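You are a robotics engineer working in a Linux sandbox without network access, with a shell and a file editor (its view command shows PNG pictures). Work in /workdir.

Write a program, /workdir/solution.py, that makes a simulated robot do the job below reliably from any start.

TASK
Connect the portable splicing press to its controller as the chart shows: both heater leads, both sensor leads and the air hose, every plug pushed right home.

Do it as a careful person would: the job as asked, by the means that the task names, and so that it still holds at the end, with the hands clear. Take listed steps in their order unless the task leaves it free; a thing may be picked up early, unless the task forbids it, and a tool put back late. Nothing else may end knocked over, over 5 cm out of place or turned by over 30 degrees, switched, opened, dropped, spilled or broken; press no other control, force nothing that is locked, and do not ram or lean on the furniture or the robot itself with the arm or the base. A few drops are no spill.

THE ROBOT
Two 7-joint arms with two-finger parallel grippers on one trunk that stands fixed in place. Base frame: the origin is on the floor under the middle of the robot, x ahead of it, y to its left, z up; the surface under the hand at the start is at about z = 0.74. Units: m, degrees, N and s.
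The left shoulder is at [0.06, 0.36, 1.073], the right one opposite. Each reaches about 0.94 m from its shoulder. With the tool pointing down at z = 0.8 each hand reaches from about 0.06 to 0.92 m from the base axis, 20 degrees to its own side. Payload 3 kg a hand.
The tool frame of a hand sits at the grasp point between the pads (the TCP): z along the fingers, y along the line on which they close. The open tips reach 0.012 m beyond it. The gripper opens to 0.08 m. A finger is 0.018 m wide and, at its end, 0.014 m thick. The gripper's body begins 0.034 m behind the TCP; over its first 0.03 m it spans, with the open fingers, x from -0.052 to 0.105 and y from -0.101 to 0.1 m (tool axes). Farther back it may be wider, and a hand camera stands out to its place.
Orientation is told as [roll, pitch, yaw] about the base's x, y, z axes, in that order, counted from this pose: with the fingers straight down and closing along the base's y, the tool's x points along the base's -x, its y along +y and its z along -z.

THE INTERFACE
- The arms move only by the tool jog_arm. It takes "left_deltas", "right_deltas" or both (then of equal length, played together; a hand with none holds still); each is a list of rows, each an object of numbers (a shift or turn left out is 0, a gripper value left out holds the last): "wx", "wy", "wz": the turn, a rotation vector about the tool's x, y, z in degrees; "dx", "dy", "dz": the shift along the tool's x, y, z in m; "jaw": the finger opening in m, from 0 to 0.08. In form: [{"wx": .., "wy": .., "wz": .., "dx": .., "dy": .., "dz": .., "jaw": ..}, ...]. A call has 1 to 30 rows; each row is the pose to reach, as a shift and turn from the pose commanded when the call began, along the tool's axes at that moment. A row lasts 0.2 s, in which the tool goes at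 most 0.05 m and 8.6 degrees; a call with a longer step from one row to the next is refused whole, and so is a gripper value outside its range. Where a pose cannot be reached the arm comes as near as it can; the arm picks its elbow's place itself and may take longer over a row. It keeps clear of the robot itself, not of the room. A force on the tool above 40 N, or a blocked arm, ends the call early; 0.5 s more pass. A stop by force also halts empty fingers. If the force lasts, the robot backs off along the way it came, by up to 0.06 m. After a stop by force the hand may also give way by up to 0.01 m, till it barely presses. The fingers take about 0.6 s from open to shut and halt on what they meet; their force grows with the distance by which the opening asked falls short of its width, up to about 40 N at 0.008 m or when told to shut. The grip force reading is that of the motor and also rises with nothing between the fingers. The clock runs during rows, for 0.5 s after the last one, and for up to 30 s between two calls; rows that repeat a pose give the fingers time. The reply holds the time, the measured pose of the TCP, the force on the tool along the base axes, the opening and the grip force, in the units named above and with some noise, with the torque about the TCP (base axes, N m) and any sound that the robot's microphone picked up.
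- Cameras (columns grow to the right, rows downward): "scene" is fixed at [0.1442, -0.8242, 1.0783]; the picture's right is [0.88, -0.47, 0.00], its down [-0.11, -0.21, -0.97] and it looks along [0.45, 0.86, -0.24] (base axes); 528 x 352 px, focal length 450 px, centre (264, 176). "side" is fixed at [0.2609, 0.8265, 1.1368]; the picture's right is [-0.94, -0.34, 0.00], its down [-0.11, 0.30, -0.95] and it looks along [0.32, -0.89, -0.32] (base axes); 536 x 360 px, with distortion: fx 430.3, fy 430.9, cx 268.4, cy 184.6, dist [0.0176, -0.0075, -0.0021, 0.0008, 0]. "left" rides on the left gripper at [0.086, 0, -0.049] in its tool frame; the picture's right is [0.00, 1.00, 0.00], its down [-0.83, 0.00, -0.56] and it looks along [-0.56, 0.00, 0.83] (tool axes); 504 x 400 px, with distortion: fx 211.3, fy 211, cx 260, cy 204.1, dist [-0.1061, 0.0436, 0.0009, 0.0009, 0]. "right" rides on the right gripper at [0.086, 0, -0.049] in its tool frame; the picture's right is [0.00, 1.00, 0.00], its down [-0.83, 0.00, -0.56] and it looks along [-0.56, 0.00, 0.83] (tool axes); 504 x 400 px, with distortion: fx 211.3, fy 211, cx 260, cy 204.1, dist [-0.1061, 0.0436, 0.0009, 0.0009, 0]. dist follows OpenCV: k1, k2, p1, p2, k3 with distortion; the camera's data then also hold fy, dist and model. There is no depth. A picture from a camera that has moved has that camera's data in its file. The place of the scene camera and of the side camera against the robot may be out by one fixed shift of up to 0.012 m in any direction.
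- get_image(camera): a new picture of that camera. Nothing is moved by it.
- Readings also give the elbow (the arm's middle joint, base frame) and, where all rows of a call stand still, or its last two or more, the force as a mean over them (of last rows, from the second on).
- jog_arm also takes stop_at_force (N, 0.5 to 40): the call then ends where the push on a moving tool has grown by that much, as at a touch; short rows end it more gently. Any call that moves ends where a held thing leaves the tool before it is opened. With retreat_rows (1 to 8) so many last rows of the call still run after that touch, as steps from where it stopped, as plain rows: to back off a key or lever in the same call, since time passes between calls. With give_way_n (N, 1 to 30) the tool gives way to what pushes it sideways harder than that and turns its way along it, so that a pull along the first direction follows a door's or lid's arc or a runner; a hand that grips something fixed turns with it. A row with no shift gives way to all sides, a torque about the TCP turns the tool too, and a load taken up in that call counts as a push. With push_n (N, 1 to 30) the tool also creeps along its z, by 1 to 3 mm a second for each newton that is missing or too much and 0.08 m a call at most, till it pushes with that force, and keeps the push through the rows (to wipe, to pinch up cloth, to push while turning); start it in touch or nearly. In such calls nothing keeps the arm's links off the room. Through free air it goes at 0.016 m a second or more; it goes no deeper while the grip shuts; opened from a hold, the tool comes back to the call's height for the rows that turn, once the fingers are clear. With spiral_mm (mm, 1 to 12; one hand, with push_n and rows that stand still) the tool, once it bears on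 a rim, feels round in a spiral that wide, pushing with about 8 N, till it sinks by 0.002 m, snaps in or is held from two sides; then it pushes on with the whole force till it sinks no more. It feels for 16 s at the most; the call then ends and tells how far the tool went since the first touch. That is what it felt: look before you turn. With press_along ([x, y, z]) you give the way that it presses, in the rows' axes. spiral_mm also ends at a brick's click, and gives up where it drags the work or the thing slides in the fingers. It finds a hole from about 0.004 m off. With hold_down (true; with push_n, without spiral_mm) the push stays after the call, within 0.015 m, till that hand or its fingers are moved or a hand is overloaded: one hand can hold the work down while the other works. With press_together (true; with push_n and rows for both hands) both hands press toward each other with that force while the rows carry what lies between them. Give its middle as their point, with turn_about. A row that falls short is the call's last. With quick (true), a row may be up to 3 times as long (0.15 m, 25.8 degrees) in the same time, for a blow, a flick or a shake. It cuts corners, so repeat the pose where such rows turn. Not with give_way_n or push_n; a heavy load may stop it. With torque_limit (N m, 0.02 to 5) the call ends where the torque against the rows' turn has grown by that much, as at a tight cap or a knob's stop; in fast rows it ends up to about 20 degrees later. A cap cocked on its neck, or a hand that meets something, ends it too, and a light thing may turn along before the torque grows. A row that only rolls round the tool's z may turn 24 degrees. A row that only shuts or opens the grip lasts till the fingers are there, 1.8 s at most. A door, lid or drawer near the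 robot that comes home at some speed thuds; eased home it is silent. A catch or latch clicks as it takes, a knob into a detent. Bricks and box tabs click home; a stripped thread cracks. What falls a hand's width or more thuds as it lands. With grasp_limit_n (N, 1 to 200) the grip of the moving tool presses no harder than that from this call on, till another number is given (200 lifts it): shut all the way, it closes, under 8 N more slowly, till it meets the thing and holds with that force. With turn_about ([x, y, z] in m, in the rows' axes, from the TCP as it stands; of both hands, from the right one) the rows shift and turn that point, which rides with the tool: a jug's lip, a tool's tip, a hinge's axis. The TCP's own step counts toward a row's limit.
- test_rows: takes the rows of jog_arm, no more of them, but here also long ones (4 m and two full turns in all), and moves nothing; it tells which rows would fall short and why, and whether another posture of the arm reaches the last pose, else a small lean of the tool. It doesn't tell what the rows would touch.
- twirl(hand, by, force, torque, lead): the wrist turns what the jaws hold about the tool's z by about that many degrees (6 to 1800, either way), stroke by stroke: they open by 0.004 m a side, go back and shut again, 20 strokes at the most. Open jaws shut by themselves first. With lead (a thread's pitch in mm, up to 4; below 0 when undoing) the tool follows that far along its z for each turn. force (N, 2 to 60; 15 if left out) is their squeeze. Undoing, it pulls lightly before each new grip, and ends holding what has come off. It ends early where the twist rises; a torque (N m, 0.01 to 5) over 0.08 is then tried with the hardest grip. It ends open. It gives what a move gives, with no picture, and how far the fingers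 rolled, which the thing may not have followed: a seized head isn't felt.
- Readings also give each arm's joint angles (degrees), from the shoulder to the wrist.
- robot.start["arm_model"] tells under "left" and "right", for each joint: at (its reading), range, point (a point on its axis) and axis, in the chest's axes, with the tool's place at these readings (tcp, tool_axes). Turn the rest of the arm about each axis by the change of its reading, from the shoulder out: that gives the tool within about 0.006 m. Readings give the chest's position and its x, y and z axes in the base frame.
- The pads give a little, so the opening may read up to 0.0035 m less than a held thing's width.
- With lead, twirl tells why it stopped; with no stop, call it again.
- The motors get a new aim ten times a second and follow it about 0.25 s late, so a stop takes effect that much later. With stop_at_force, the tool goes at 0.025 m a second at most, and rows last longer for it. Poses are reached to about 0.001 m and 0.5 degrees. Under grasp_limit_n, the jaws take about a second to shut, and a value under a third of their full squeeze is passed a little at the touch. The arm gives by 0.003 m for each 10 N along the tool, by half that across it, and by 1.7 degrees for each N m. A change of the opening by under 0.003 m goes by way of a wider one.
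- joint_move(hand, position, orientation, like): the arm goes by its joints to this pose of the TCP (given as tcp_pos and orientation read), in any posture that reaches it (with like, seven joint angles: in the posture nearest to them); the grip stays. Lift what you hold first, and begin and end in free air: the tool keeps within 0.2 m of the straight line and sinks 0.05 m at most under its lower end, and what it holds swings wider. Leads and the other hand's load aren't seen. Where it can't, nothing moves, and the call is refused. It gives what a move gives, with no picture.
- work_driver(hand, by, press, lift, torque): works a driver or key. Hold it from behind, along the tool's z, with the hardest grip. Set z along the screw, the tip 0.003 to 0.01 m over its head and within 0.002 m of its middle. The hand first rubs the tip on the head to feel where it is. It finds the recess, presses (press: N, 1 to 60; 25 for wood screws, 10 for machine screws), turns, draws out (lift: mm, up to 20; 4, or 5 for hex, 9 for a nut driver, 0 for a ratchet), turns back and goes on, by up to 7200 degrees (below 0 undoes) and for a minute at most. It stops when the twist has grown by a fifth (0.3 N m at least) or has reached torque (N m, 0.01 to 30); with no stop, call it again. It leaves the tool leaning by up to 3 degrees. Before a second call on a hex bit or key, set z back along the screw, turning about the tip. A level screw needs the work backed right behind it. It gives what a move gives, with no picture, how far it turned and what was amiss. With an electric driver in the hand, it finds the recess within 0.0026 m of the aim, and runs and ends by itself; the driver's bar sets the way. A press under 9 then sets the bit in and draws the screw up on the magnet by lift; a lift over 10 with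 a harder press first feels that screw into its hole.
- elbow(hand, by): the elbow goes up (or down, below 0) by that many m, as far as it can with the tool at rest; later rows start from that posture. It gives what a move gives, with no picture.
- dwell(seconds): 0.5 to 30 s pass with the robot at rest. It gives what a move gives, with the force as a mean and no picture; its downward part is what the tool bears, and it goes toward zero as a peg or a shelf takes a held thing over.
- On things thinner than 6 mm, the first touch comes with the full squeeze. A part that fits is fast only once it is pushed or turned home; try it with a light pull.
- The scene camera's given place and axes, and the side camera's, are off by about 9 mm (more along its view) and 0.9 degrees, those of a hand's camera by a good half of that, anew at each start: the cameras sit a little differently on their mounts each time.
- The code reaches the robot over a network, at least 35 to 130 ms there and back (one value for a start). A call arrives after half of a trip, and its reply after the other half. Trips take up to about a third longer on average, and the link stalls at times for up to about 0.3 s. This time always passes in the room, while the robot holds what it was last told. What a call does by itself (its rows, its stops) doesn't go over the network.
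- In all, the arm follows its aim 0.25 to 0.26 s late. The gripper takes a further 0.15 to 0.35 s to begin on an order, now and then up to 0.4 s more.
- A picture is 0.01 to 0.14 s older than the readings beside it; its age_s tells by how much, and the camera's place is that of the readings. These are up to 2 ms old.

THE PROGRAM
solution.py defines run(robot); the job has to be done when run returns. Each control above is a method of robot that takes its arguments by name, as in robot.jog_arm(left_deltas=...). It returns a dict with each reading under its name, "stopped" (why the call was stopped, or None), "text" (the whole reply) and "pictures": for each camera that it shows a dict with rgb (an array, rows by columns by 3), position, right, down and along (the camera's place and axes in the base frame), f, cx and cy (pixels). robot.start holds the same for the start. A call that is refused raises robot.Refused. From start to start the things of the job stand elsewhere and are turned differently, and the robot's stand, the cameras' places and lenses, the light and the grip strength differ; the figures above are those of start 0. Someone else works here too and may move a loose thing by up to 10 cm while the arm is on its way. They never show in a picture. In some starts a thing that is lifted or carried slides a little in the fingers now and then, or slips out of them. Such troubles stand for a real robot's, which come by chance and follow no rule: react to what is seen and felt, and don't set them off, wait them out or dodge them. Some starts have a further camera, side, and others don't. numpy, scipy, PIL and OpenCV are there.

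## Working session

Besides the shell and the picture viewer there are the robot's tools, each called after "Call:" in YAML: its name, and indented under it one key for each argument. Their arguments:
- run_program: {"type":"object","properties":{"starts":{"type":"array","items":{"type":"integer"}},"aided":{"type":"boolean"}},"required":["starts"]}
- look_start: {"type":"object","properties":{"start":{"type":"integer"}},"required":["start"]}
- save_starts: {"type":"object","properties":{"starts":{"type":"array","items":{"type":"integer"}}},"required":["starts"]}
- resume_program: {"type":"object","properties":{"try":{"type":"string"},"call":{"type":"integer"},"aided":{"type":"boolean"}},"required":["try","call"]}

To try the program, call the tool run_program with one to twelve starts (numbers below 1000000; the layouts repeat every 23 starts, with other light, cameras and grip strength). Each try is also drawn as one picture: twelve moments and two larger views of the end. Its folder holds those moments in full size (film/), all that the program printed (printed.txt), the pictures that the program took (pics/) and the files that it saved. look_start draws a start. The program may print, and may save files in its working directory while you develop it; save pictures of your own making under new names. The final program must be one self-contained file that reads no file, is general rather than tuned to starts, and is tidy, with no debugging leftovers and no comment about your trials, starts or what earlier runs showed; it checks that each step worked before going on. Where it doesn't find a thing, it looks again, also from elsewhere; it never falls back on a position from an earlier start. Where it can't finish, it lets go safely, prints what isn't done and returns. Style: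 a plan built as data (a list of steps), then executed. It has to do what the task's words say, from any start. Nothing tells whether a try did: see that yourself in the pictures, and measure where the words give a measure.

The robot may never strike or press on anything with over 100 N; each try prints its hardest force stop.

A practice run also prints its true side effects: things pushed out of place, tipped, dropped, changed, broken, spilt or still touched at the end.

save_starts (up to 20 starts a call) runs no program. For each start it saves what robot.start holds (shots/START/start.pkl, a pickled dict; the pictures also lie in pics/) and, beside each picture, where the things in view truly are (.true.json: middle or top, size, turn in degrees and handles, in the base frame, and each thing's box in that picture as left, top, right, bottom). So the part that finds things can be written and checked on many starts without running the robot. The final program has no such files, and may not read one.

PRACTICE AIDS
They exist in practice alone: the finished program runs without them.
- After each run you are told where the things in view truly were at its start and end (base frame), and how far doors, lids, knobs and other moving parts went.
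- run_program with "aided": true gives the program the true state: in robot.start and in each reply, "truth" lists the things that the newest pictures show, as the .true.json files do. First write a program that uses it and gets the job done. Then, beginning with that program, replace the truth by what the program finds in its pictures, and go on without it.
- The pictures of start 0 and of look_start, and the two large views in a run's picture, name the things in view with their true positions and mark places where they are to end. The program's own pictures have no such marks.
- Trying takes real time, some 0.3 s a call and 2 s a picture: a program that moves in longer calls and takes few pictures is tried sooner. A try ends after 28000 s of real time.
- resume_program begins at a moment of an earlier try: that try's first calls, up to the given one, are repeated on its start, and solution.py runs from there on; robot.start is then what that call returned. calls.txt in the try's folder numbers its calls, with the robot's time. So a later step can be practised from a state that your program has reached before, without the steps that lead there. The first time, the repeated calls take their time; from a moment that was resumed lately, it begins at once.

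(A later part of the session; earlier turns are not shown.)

View /workdir/v/a.png

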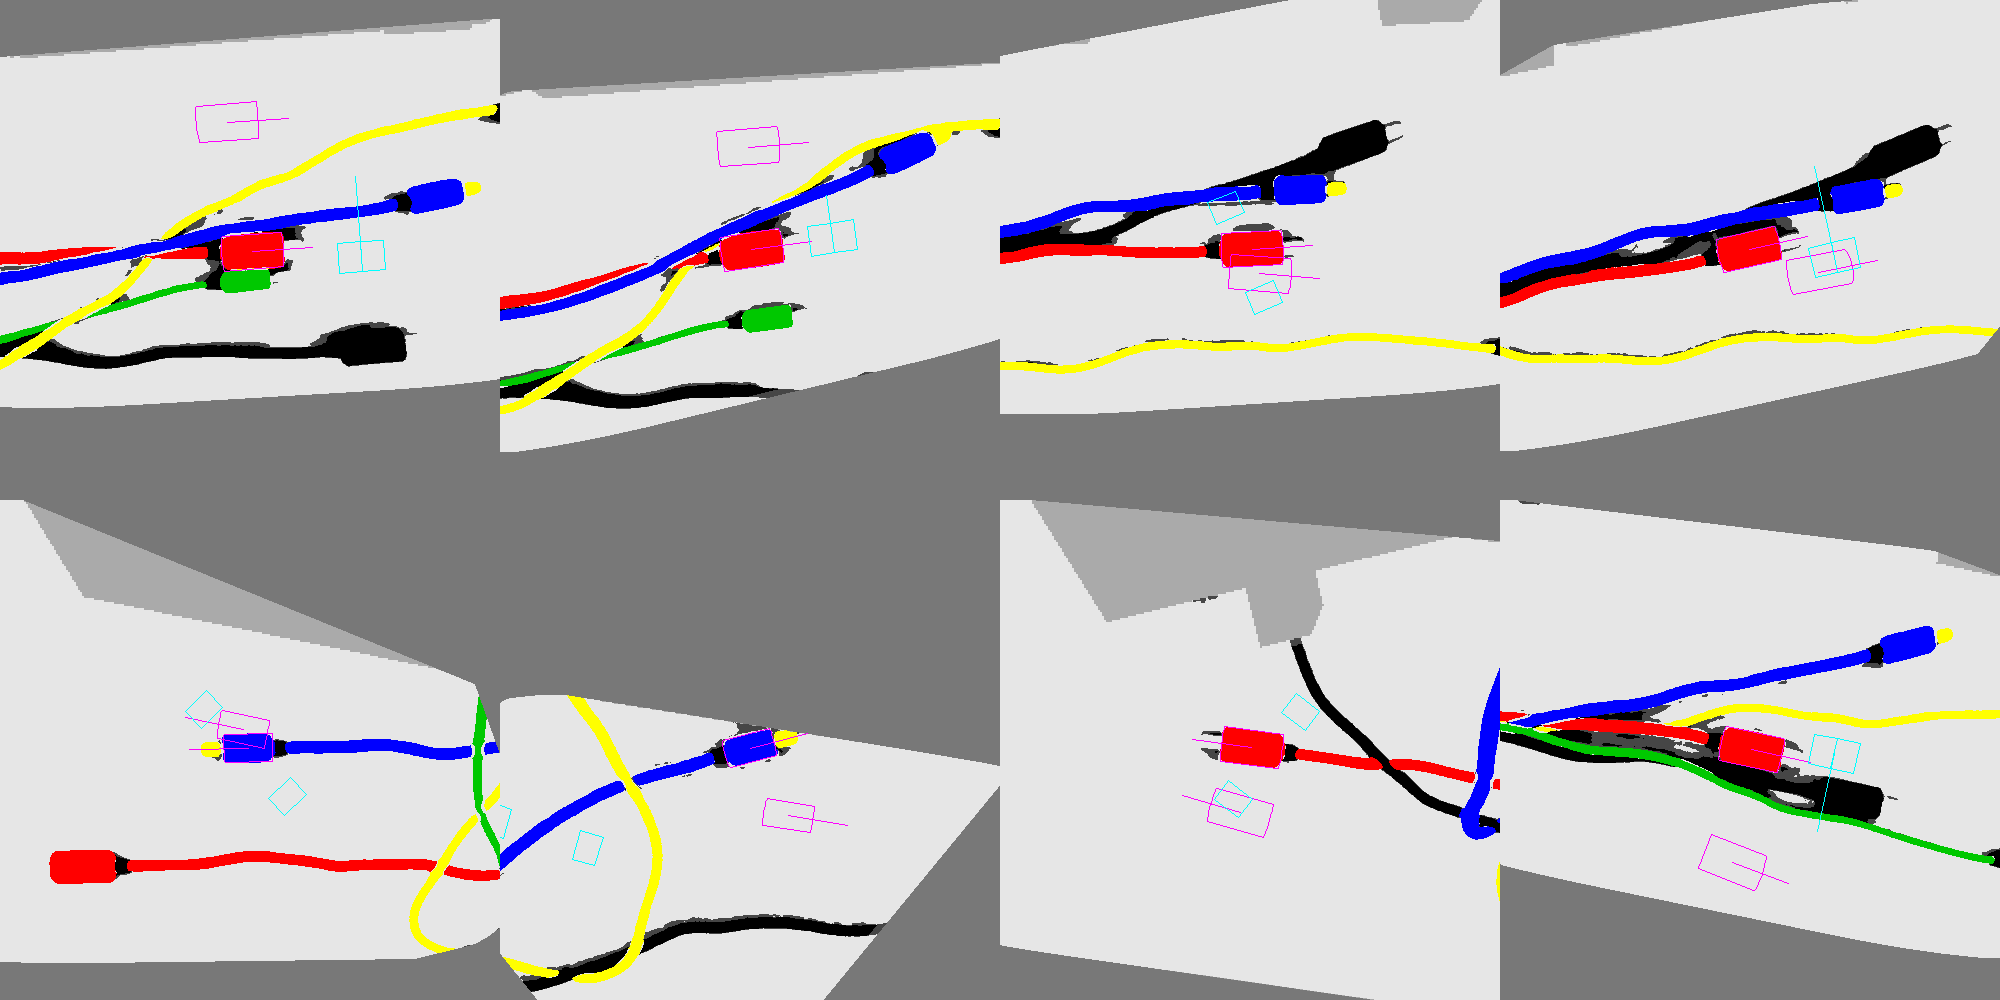

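```bash
cd /workdir && wc -l src/p*.py src/z_dev.py && cat src/p0_head.py src/p3_arm.py
```

```text
  230 src/p0_head.py
  194 src/p1_cam.py
  205 src/p2_plug.py
  164 src/p3_arm.py
  260 src/p4_plan.py
  485 src/p5_job.py
   87 src/z_dev.py
 1625 total
"""Connect the splicing press to its controller: five leads, ten plugs."""
import re
from collections import Counter
from contextlib import suppress
from dataclasses import dataclass, replace
from functools import lru_cache
from itertools import groupby, islice, product

import cv2
import numpy as np
from scipy.optimize import least_squares
from scipy.spatial.transform import Rotation

UP = np.array([0.0, 0.0, 1.0])
BENCH_Z = 0.74


# ---------------------------------------------------------------- the equipment

@dataclass(frozen=True)
class Lead:
    """A lead and the plug at either end of it; lengths in m."""
    socket: str
    hue: float
    radius: float
    barrel: float
    pin_radius: float
    cord_radius: float


PIN, BOOT, CORD = 0.013, 0.010, 0.54

CHART = {
    "red": Lead("upper heat", 2, 0.010, 0.034, 0.0065, 0.0035),
    "black": Lead("lower heat", None, 0.010, 0.034, 0.0065, 0.0035),
    "blue": Lead("air", 216, 0.008, 0.028, 0.0045, 0.0035),
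    "green": Lead("upper sensor", 140, 0.007, 0.028, 0.0032, 0.0022),
    "yellow": Lead("lower sensor", 50, 0.007, 0.028, 0.0032, 0.0022),
}

# A machine's frame: x away from the robot, y to the left, z up, origin on the bench under AIR.
SOCKETS = {
    "press": {"upper heat": (0, 0.105, 0.100), "lower heat": (0, 0.055, 0.045), "air": (0, 0, 0.140),
              "upper sensor": (0, -0.055, 0.100), "lower sensor": (0, -0.105, 0.045)},
    "controller": {"upper heat": (0, 0.104, 0.0618), "lower heat": (0, 0.052, 0.0618), "air": (0, 0, 0.0618),
                   "upper sensor": (0, -0.052, 0.0618), "lower sensor": (0, -0.104, 0.0618)},
}
INWARD = {"press": (1.0, 0, 0), "controller": (0, 0, -1.0)}
BLOCKS = {
    "press": [((0.0005, -0.150, 0), (0.121, 0.150, 0.157))],
    "controller": [((-0.048, -0.140, 0), (0.092, 0.140, 0.061)), ((0.053, -0.140, 0), (0.092, 0.140, 0.132))],
}
HAND_FOR = {"press": "left", "controller": "right"}
OUTWARD = {"press": 1, "controller": -1}


# ---------------------------------------------------------------- geometry

def unit(v):
    v = np.asarray(v, float)
    return v / np.linalg.norm(v, axis=-1, keepdims=True)


def turn(degrees):
    """Rotation matrix of a rotation vector."""
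    return Rotation.from_rotvec(np.asarray(degrees, float), degrees=True).as_matrix()


def turn_of(matrix):
    return Rotation.from_matrix(matrix).as_rotvec(degrees=True)


def axes(z, x):
    """Frame with this z axis and its x axis as near to x as can be."""
    z = unit(z)
    x = unit(np.asarray(x, float) - np.dot(x, z) * z)
    return np.column_stack([x, np.cross(z, x), z])


def heading(degrees):
    return np.array([np.cos(np.radians(degrees)), np.sin(np.radians(degrees)), 0.0])


def bearing(v):
    return float(np.degrees(np.arctan2(v[1], v[0])))


def distance(a, b):
    return float(np.linalg.norm(np.asarray(a) - b))


def wrapped(degrees, period=360):
    return (degrees + period / 2) % period - period / 2


def box_gaps(points, low, high):
    """Distance of points from an upright box, below zero inside it."""
    out = np.maximum(low - points, points - high)
    return np.linalg.norm(np.maximum(out, 0), axis=-1) + np.minimum(out.max(axis=-1), 0)


@dataclass
class Pose:
    position: np.ndarray
    frame: np.ndarray

    def shifted(self, by):
        return Pose(self.position + by, self.frame)

    def raised_to(self, z):
        return self.shifted(UP * max(z - self.position[2], 0.0))

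    def world(self, local):
        return np.asarray(local, float) @ self.frame.T + self.position

    def local(self, points):
        return (np.asarray(points) - self.position) @ self.frame

    def sees(self, other):
        """The other pose in this one's frame."""
        return Pose(self.local(other.position), self.frame.T @ other.frame)

    def carrying(self, held):
        """The tool pose that brings a thing, held so in the tool's frame, to this pose."""
        frame = self.frame @ held.frame.T
        return Pose(self.position - frame @ held.position, frame)

    def steps_to(self, other, shift, degrees):
        move, twist = other.position - self.position, turn_of(other.frame @ self.frame.T)
        count = int(max(1, np.ceil(np.linalg.norm(move) / shift), np.ceil(np.linalg.norm(twist) / degrees)))
        return [Pose(self.position + move * k / count, turn(twist * k / count) @ self.frame) for k in range(1, count + 1)]


@dataclass
class Box:
    pose: Pose
    low: tuple
    high: tuple

    def gap(self, points):
        return box_gaps(self.pose.local(points), np.array(self.low), np.array(self.high))

    def corners(self):
        return self.pose.world(list(product(*zip(self.low, self.high))))

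    def hides(self, eye, points):
        start = self.pose.local(eye)
        way = self.pose.local(points) - start + 1e-9
        a, b = (self.low - start) / way, (self.high - start) / way
        enters, leaves = np.minimum(a, b).max(axis=-1), np.maximum(a, b).min(axis=-1)
        return (enters < np.minimum(leaves, 1)) & (leaves > 0)


def standing(position, yaw):
    return Pose(np.asarray(position, float), turn(UP * yaw))


@dataclass
class Machine:
    name: str
    origin: np.ndarray
    yaw: float

    @property
    def pose(self):
        return standing(self.origin, self.yaw)

    @property
    def inward(self):
        return self.pose.frame @ INWARD[self.name]

    @property
    def middle(self):
        return np.mean([self.socket(colour) for colour in CHART], axis=0)

    def socket(self, colour):
        return self.pose.world(SOCKETS[self.name][CHART[colour].socket])

    def home(self, colour, roll):
        """A plug's pose in its socket; the side that was its top looks up, or at the robot."""
        top = UP if self.name == "press" else -heading(self.yaw)
        return Pose(self.socket(colour), axes(self.inward, top) @ turn([0, 0, roll]))

    def seated_plug(self, colour):
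        return Plug(colour, self.socket(colour) - self.inward * CHART[colour].barrel / 2, self.inward)

    def face_axes(self):
        left = heading(self.yaw + 90)
        return left, np.cross(self.inward, left)

    def boxes(self):
        return [Box(self.pose, low, high) for low, high in BLOCKS[self.name]]


@dataclass
class Plug:
    """The middle of a plug's barrel and the way its pin points; one not seen is inferred from its cord."""
    colour: str
    middle: np.ndarray
    axis: np.ndarray
    seen: bool = True

    @property
    def lead(self):
        return CHART[self.colour]

    @property
    def tip(self):
        return self.at(self.lead.barrel / 2 + PIN)

    @property
    def pose(self):
        """At the barrel's front, with z along the pin and x up."""
        return Pose(self.at(self.lead.barrel / 2), axes(self.axis, [0.001, 0, 1]))

    @property
    def tail(self):
        return self.at(-self.lead.barrel / 2 - BOOT)

    def at(self, along):
        return self.middle + np.multiply.outer(along, self.axis)

    def box(self, margin):
        reach = self.lead.radius + margin
        return Box(self.pose, (-reach, -reach, -self.lead.barrel - BOOT - margin), (reach, reach, 0))

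    def rims(self):
        angles = np.linspace(0, 2 * np.pi, 24, endpoint=False)
        circle = np.c_[np.cos(angles), np.sin(angles), 0 * angles] @ self.pose.frame.T * self.lead.radius
        return np.vstack([self.at(end * self.lead.barrel / 2) + circle for end in (-1, 1)])


# ---------------------------------------------------------------- the hand's shape

LEVEL = np.diag([-1.0, 1.0, -1.0])
CAMERA = Pose(np.array([0.086, 0, -0.049]), axes([-0.5624, 0, 0.8269], [0, 1, 0]))
OPEN = 0.08
EASY_POSTURE = (0, 10, 0, 120, 0, 55, 0)


def outline(low, high, step=0.012):
    """Points along the edges of a box."""
    lines = [np.linspace(a, b, int(np.ceil((b - a) / step)) + 1) for a, b in zip(low, high)]
    points = np.stack(np.meshgrid(*lines), axis=-1).reshape(-1, 3)
    return points[(np.isclose(points, low) | np.isclose(points, high)).sum(axis=1) >= 2]


HAND_BODY = np.array([((-0.020, -0.101, -0.060), (0.020, 0.101, -0.034)),
                      ((-0.026, -0.103, -0.088), (0.026, 0.103, -0.060)),
                      ((-0.032, -0.104, -0.100), (0.032, 0.104, -0.088)),
                      ((-0.052, -0.020, -0.080), (-0.020, 0.020, -0.044)),
                      ((0.075, -0.014, -0.070), (0.100, 0.014, -0.044)),
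                      ((-0.050, -0.050, -0.220), (0.050, 0.050, -0.110))])
FINGER = np.array([((-0.009, 0, -0.022), (0.009, 0.014, 0.012)), ((-0.011, 0.008, -0.034), (0.011, 0.026, -0.022))])


@lru_cache(maxsize=None)
def hand_shape(jaw_mm):
    """The hand as boxes in the tool frame, and points along their edges."""
    finger = FINGER + [0, jaw_mm / 2000, 0]
    boxes = np.vstack([HAND_BODY, finger, np.sort(finger * [1, -1, 1], axis=1)])
    return boxes, np.vstack([outline(low, high) for low, high in boxes])


def own_shadow(pose, jaw):
    """Boxes round the parts of the hand that its own camera sees."""
    boxes = [Box(pose, (-0.02, -0.2, -0.06), (0.03, 0.2, -0.029))]
    for side in (1, -1):
        for inner, outer, back, front in ((-0.004, 0.017, -0.014, 0.015), (0.003, 0.032, -0.04, -0.002)):
            low, high = sorted(side * (jaw / 2 + np.array([inner, outer])))
            boxes.append(Box(pose, (-0.012, low, back), (0.012, high, front)))
    return boxes


def tool_frame(facing, lean):
    """Tool axes from above, with the camera looking along facing and the fingers leaning that way."""
    return turn(UP * facing) @ turn([0, -lean, 0]) @ LEVEL


def camera_at(eye, facing=0.0, lean=0.0):
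    frame = tool_frame(facing, lean)
    return Pose(eye - frame @ CAMERA.position, frame)


def viewpoint(target, azimuth, elevation, reach, roll=0.0):
    """Tool pose that puts the target in the middle of the hand camera's picture."""
    along = heading(azimuth) * np.cos(np.radians(elevation)) - UP * np.sin(np.radians(elevation))
    frame = axes(along, np.cross(UP, heading(azimuth))) @ turn([0, 0, roll]) @ CAMERA.frame.T
    return Pose(target - reach * along - frame @ CAMERA.position, frame)


# ---------------------------------------------------------------- the robot

class Trouble(Exception):
    """Something did not turn out as planned."""


class OutOfReach(Trouble):
    """The arm fell short of its goal."""


class Met(Trouble):
    """The hand met something on its way."""


class Link:
    """The robot's controls, its latest readings and everything it has heard."""

    def __init__(self, robot):
        self.robot, self.readings, self.sounds = robot, robot.start, []

    def call(self, control, **arguments):
        try:
            reply = getattr(self.robot, control)(**arguments)
        except self.robot.Refused as refusal:
            raise Trouble(f"{control} was refused: {refusal}")
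        if "left_tcp_pos" in reply:
            self.readings = reply
        for line in re.findall(r"heard: (.*)", reply["text"]):
            self.sounds += re.findall(r"[a-z]+", line)
        return reply


class Arm:
    def __init__(self, link, hand):
        self.link, self.hand, self.mount = link, hand, np.zeros(6)
        self.outward = 1 if hand == "left" else -1

    def reading(self, name):
        return np.array(self.link.readings[f"{self.hand}_{name}"], float)

    @property
    def pose(self):
        return Pose(self.reading("tcp_pos"),
                    Rotation.from_euler("xyz", self.reading("orientation"), degrees=True).as_matrix() @ LEVEL)

    @property
    def width(self):
        return float(self.reading("gripper_width"))

    def rows(self, poses, jaw=None):
        here, grip = self.pose, {} if jaw is None else {"jaw": float(jaw)}
        moves = [np.r_[here.local(pose.position), turn_of(here.frame.T @ pose.frame)] for pose in poses]
        return [dict(zip(("dx", "dy", "dz", "wx", "wy", "wz"), move.tolist()), **grip) for move in moves]

    def jog(self, rows, **options):
        """Play the rows; the answer tells why they were stopped, if they were."""
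        return self.link.call("jog_arm", **{f"{self.hand}_deltas": rows}, **options)["stopped"]

    def reaches(self, *waypoints):
        reply = self.link.call("test_rows", **{f"{self.hand}_deltas": self.rows(waypoints)})
        return "every row is in reach" in reply["text"]

    def play(self, poses, jaw, step, rest, **options):
        """Go through closely spaced poses, as many to a row as step allows."""
        last, picked = self.pose, []
        for pose, following in zip(poses, poses[1:] + [None]):
            if following is None or len(last.steps_to(following, step, 8)) > 1:
                picked += last.steps_to(pose, 0.048, 8.3)
                last = pose
        picked += picked[-1:] * rest
        for first in range(0, len(picked), 30):
            stopped = self.jog(self.rows(picked[first:first + 30], jaw), **options)
            if stopped:
                return stopped
        return None

    def follow(self, *waypoints, jaw=None, step=0.04, rest=0, **options):
        poses = [self.pose]
        for waypoint in waypoints:
            poses += poses[-1].steps_to(waypoint, step, 8)
        return self.play(poses[1:], jaw, step, rest, **options)

    def settle(self, pose, within=0.0005):
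        for _ in range(3):
            if distance(self.pose.position, pose.position) > within:
                self.follow(pose, rest=1)

    def unwind(self, pose):
        """Come to this pose, high in free air, with the joints far from their ends."""
        twist = abs(self.reading("joint angles") - EASY_POSTURE)[[0, 2, 4]].max()
        if twist > 40 or distance(self.pose.position, pose.position) > 0.01:
            orientation = Rotation.from_matrix(pose.frame @ LEVEL).as_euler("xyz", degrees=True)
            if self.link.call("joint_move", hand=self.hand, position=pose.position.tolist(),
                              orientation=orientation.tolist(), like=list(EASY_POSTURE))["stopped"]:
                raise Trouble("the arm met something as it changed its posture")

    def set_jaw(self, jaw):
        if self.jog([{"jaw": float(jaw)}] * 2):
            self.jog([{"jaw": float(jaw)}] * 2)

    def look(self):
        picture = self.link.call("get_image", camera=self.hand)["pictures"][self.hand]
        return View(picture, self.hand, self.mount, own_shadow(self.pose, self.width))
```

```bash
cd /workdir && cat src/p4_plan.py
```

```text
# ---------------------------------------------------------------- planning

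ROOMY = 0.02
DEEP, SHALLOW = 0.0054, 0.0027


class Space:
    """The machines and plugs that a hand has to keep clear of; stub is how much of a seated plug's cord counts too."""

    def __init__(self, machines, seated, loose=(), stub=0.0):
        self.machines, self.seated, self.loose, self.stub = machines, seated, loose, stub
        self.bench = float(np.mean([machine.origin[2] for machine in machines] or [BENCH_Z]))
        self.boxes = [box for machine in machines for box in machine.boxes()]
        balls = [np.c_[box.corners(), np.zeros(8)] for box in self.boxes]
        for plug in (*seated, *loose):
            lead = plug.lead
            balls.append(np.c_[plug.at(np.linspace(-0.5, 0.5, 4) * (lead.barrel - lead.radius)), np.full(4, lead.radius)])
            balls.append(np.c_[[plug.tip, plug.tail], np.full(2, 0.005)])
        balls += [np.c_[np.linspace(plug.tail, plug.tail - stub * plug.axis, 4), np.full(4, 0.005)] for plug in seated]
        self.balls = np.vstack([(0, 0, 0, 0), *balls])

    def including(self, loose):
        return Space(self.machines, self.seated, loose, self.stub)

    def with_cords(self):
        return Space(self.machines, self.seated, self.loose, 0.04)

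    def clearance(self, pose, jaw, held=None):
        boxes, points = hand_shape(int(round(jaw * 1000)))
        if held is not None:
            points = np.vstack([points, held.world(outline((-0.01, -0.01, -0.01), (0.01, 0.01, PIN)))])
        points = pose.world(points)
        near = box_gaps(pose.local(self.balls[:, :3])[:, None], boxes[:, 0], boxes[:, 1]).min(axis=1) - self.balls[:, 3]
        return float(min([near.min()] + [box.gap(points).min() for box in self.boxes]))

    def headroom(self, pose, jaw):
        """Height of the hand's lowest point over the bench."""
        return float(pose.world(hand_shape(int(round(jaw * 1000)))[1])[:, 2].min() - self.bench)

    def route(self, start, goal, jaw, held=None, floor=0.0):
        """The quickest clear way, as a list of (pose, whether it is tight there), at least as high as floor."""
        ends = [start, goal]
        least = min([ROOMY / 2] + [self.clearance(pose, jaw, held) - 0.001 for pose in ends])
        lowest = min([0.03] + [self.headroom(pose, jaw) - 0.002 for pose in ends])
        ways = [ends] if floor <= min(pose.position[2] for pose in ends) else []
        level = max(start.position[2], goal.position[2], floor)
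        for rise, *backs in product((0, 0.04, 0.08, 0.13, 0.19), (0, 0.06, 0.12), (0, 0.06, 0.12)):
            ways.append([start, *(end.raised_to(level + rise).shifted([-back, 0, 0]) for end, back in zip(ends, backs)), goal])
        ways = [[step for a, b in zip(way, way[1:]) for step in a.steps_to(b, 0.015, 7.5)] for way in ways]
        best, best_cost, corded = None, np.inf, self.with_cords()
        for steps in sorted(ways, key=len):
            cost, tight = len(steps), []
            for pose in steps:
                tight.append(corded.clearance(pose, jaw, held) < ROOMY)
                blocked = self.headroom(pose, jaw) < lowest or (tight[-1] and self.clearance(pose, jaw, held) < least)
                cost += np.inf if blocked else 8 * tight[-1]
                if cost >= best_cost:
                    break
            else:
                best, best_cost = list(zip(steps, tight)), cost
        if best is None:
            raise Trouble("there is no clear way for the hand")
        return best


@dataclass
class Grip:
    """A way to take hold of a lead; tips is the fingertips' height over the bench, radius that of the part
    between them, and aligned is how the plug lies once the fingers have shut. With a stroke, the shut fingers
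    make that move over the bench instead and take along what lies in their way."""
    pose: Pose
    jaw: float
    facing: float
    tips: float
    aligned: Plug
    radius: float
    cost: float
    firm: bool = False
    stroke: np.ndarray = None

    @property
    def on_cord(self):
        return self.radius < self.aligned.lead.radius


def grip_on(plug, point, axis, radius, facing, lean, margin, bite, bench):
    """The grip round a point of a lead that runs along axis there, with the fingertips this bite under the point."""
    frame, skew = tool_frame(facing, lean), wrapped(facing - bearing(axis), 180)
    slant, tilt = np.radians(min(abs(skew), 80)), np.radians(lean)
    tips = max(point[2] - bite - bench, 0.0008)
    rise = bench + tips + 0.012 * np.cos(tilt) + 0.009 * abs(np.sin(tilt)) - point[2]
    position = point + rise * UP - min(rise, 0.007) * np.tan(tilt) * heading(facing)
    jaw = min(OPEN, 2 * (radius / np.cos(slant) + 0.014 * np.tan(slant)) + margin)
    way = turn(UP * skew) @ axis
    aligned = Plug(plug.colour, point + way * ((plug.middle - point) @ axis), way)
    strain = max(abs(wrapped(facing)) - 95, 0) / 30
    return Grip(Pose(position, frame), jaw, facing, tips, aligned, radius, (skew / 40) ** 2 + strain + 0.3 * (margin < 0.01))


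def clutter(grip, top, others):
    """The risk, from 0 to about 1.5, that the fingers land on another lead or pinch it too."""
    ground = plane_grid(np.r_[grip.pose.position[:2], top.corner[2]], heading(grip.facing), heading(grip.facing + 90),
                        26, int((grip.jaw + 0.029) / 0.001), 0.001)
    heights = top.read(others, ground)
    area = np.clip((heights[heights > 0] - grip.tips) / 0.003 + 0.1, 0.04, 1).sum()
    return float(min(area / 50, 1) + area / 600)


def room_for(grip, space):
    return min(space.clearance(grip.pose.shifted(UP * rise), grip.jaw) for rise in (0, 0.03))


def fits(grips, space):
    return any(room_for(grip, space) > 0.004 for grip in grips)


def ranked(grips, space, top, others, tried):
    """Those grips for which there is room, the best first."""
    usable, corded = [], space.with_cords()
    for grip in grips:
        gap = room_for(grip, space)
        if gap > 0.004:
            again = sum(distance(grip.pose.position, other.pose.position) < 0.03 and abs(grip.tips - other.tips) < 0.001
                        and abs(wrapped(grip.facing - other.facing)) < 20 for other in tried)
            squeeze = max(0.015 - gap, 0) * 60 + 2 * (corded.clearance(grip.pose, grip.jaw) < 0)
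            risk = 7 * clutter(grip, top, others) if grip.firm else 3 * clutter(grip, top, others) + 0.6 * len(tried)
            usable.append(replace(grip, cost=grip.cost + squeeze + 1.5 * again + risk))
    return sorted(usable, key=lambda grip: grip.cost)


def firm_grips(plug, machine, lean, bench, skews=(0, -10, 10, -20, 20, -30, 30)):
    """Grips with which this plug can go into the machine; a shallow one stays above cords beside the barrel."""
    lean += np.sign(lean) * min(np.degrees(np.arcsin(plug.axis[2])), 0)
    if machine.name == "press":
        point, facing = plug.at(plug.lead.barrel / 2 - 0.0085 - 0.44 * plug.lead.barrel), bearing(plug.axis)
    else:
        point, facing = plug.at(plug.lead.barrel / 2 - 0.016), bearing(-plug.axis)
    grips = []
    for skew, (bite, cost), margin in product(skews, ((DEEP, 0), (SHALLOW, 0.3)), (0.013, 0.008)):
        grip = grip_on(plug, point, plug.axis, plug.lead.radius, facing + skew, lean, margin, bite, bench)
        grips.append(replace(grip, firm=True, cost=grip.cost + cost))
    return grips


def cord_places(plug, top, arched):
    """Points of the plug's cord, each with its direction towards the plug and a cost. The fingers could
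    catch in the leads that are arched, those with both ends seated."""
    arches = distance_from(np.any([top.masks[colour] & (colour in arched) for colour in CHART], axis=0), top.pitch)
    for line in top.cords(plug.colour):
        for before, point, after in zip(line[:-2:2], line[1:-1:2], line[2::2]):
            way, far = unit(after - before), distance(point, plug.tail)
            if far > 0.015:
                yield (np.r_[point[:2], top.bench + plug.lead.cord_radius], way * np.sign(way @ (plug.middle - point)),
                       15 * far + 100 * max(0.05 - top.read(arches, point), 0))


def loose_grips(plug, top, on_cord=()):
    """Grips on the barrel or at these places on the cord that are good enough to move the plug elsewhere.
    A slant of about 65 degrees would let the barrel slip; squeezing it end to end is a last resort."""
    lead, places = plug.lead, []
    if plug.seen:
        places += [(plug.middle, plug.axis, lead.radius, (0, 15, 30, 42, 52), lead.radius - 0.0015, 2.0),
                   (plug.middle, plug.axis, lead.radius, (0, 15, 30), SHALLOW, 2.4),
                   (plug.middle, plug.axis, lead.radius, (78, 90), lead.radius - 0.0015, 7.0)]
    places += [(point, axis, lead.cord_radius, (0, 20, 40), lead.cord_radius, 3 + cost) for point, axis, cost in on_cord]
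    grips = []
    for point, axis, radius, skews, bite, cost in places:
        facings = {round(wrapped(bearing(axis) + skew * way + back)) for skew in skews for way in (1, -1) for back in (0, 180)}
        for facing, lean in product(sorted(facings), (0, 18, 30, -30)):
            if -95 <= facing <= 120:
                grip = grip_on(plug, point, axis, radius, facing, lean, 0.011, bite, top.bench)
                grips.append(replace(grip, cost=cost + 0.8 * grip.cost + abs(lean) / 100 + (grip.jaw == OPEN)))
    return grips


def rakes(plug, space, on_cord):
    """Ways to draw a lead that lies close along a machine's front out into the open."""
    lead, found = plug.lead, []
    places = [(plug.at(-0.004), plug.axis, lead.radius, 4.0)] * plug.seen
    places += [(point, axis, lead.cord_radius, 5 + cost) for point, axis, cost in on_cord]
    for (point, axis, radius, cost), machine in product(places, space.machines):
        low, high = BLOCKS[machine.name][0]
        x, y, _ = machine.pose.local(point)
        depth, tips = low[0] - x, max(radius - 0.004, 0.0008)
        if not (0 < depth < 0.075 and abs(y) < high[1] + 0.04 and abs(axis @ heading(machine.yaw)) < 0.7):
            continue
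        for slew, lean, past in product((0, 12, -12), (20, 30), (1.6, 1.1, 0.6)):
            facing, stroke = machine.yaw + slew, max(0.07 - depth, 0.03) + past * radius
            corner = Pose(np.r_[point[:2], space.bench + tips] + past * radius * heading(facing), tool_frame(facing, lean))
            found.append(Grip(Pose(corner.world([-0.009, 0, -0.012]), corner.frame), 0.0, facing, tips, plug, radius,
                              cost + (abs(slew) + lean) / 100 + (1.6 - past) / 2, stroke=-stroke * heading(facing)))
    return found


def sweeps(plug, space, top, others):
    """Ways to push leads that lie close beside the barrel away from it, from beyond its pin or behind its boot."""
    def crowded(middle, away):
        return np.count_nonzero(top.read(others, plane_grid(middle, plug.axis, away, 24, 22, 0.001))) > 30

    found, ground = [], np.r_[plug.middle[:2], top.corner[2]]
    beyond, behind = plug.lead.barrel / 2 + PIN, -plug.lead.barrel / 2 - BOOT
    spots = [*product((beyond + 0.019, beyond + 0.035), (0, -0.008, -0.016)), (behind - 0.016, 0.014), (behind - 0.035, 0.014)]
    for side, (along, aside), reach in product((90, -90), spots, (0.04, 0.026)):
        away = heading(bearing(plug.axis) + side)
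        line, facing = ground + along * heading(bearing(plug.axis)), wrapped(bearing(away), 180)
        pose = Pose(np.r_[line[:2], top.bench + 0.0128] + aside * away, tool_frame(facing, 0))
        stroke = (reach - min(aside, 0)) * away
        if (crowded(ground + (plug.lead.radius + 0.009) * away, away) and crowded(line + (aside + 0.02) * away, away)
                and min(box.gap(pose.position + stroke) for box in space.boxes) > 0.05
                and space.clearance(pose.shifted(stroke), 0) > 0.004):
            found.append(Grip(pose, 0.0, facing, 0.0008, plug, 0.0, 0.9 + 8 * abs(along) - 10 * reach, stroke=stroke))
    return found


def seatings(space, machine, colour, held):
    """Tool poses that have the held plug home in its socket, with their clearances; the best first."""
    found = []
    for roll in range(-45, 46, 5):
        pose, jaw = machine.home(colour, roll).carrying(held), 2 * CHART[colour].radius + 0.008
        gap = min(space.clearance(pose.shifted(-back * machine.inward), jaw) for back in (0, 0.02, 0.04))
        found.append((pose, min(gap, space.headroom(pose, jaw)), roll))
    return [(pose, gap) for pose, gap, roll in sorted(found, key=lambda f: abs(f[2]) * 1e-4 - min(f[1], 0.012))]


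def lean_for(space, machine, colour):
    """The fingers' lean with which the hand has most room at this socket."""
    def room(lean):
        plug = Plug(colour, UP * (space.bench + CHART[colour].radius), heading(0))
        grip = firm_grips(plug, machine, lean, space.bench)[0]
        return min(seatings(space, machine, colour, grip.pose.sees(grip.aligned.pose))[0][1], 0.008)

    return 30 if machine.name == "press" else max((-39, -35, -31, -27), key=room)


def resting_places(top, plug, machine, anchor, trailing):
    """Free places on the bench where this plug could lie, the best first; anchor is where its other end is fast,
    trailing how far it hangs from the hand.
    A good place neither drags the cord along, nor bows it, nor lays it across others."""
    outward, found = OUTWARD[machine.name], []
    free = distance_from((top.others(plug) > 0) | ~top.seen, top.pitch)
    inland = distance_from(~top.top, top.pitch)
    cord = top.cord_from(plug, 0.2)
    root = cord[-1] - heading(90 * outward) * (0.2 - 0.01 * len(cord))
    foreign = [mask for colour, mask in top.masks.items() if colour != plug.colour]
    front = min(low[0] for low, _ in BLOCKS[machine.name])
    for depth, side, slew in product(np.arange(min(0.04 + 0.6 * trailing, 0.15), 0.28, 0.01), np.arange(-0.06, 0.31, 0.02), (0, 15, 30, 45)):
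        middle = machine.pose.world([front - depth, side * outward, plug.lead.radius])
        laid = Plug(plug.colour, middle, heading(machine.yaw + 90 * outward - slew))
        line = laid.at(np.linspace(-0.035, 0.025, 7))
        room = top.read(free, line).min()
        if room < 0.012 or top.read(inland, line).min() < 0.05 or (anchor is not None and distance(anchor, middle) > CORD - 0.03):
            continue
        crossed = sum(top.read(mask, np.linspace(laid.tail, root, 100)[:70]).sum() > 1 for mask in foreign)
        pull = distance(middle, root) - distance(plug.middle, root)
        strain = max(-pull, 0) * 20 + max(pull, 0) * (12 if anchor is None else -3)
        bend = abs(wrapped(bearing(laid.axis) - bearing(middle - root)))
        found.append((8 * distance(middle, plug.middle) + strain + 80 * max(0.033 - room, 0) + 0.5 * crossed + bend / 150, laid))
    return [laid for _, laid in sorted(found, key=lambda f: f[0])]
```

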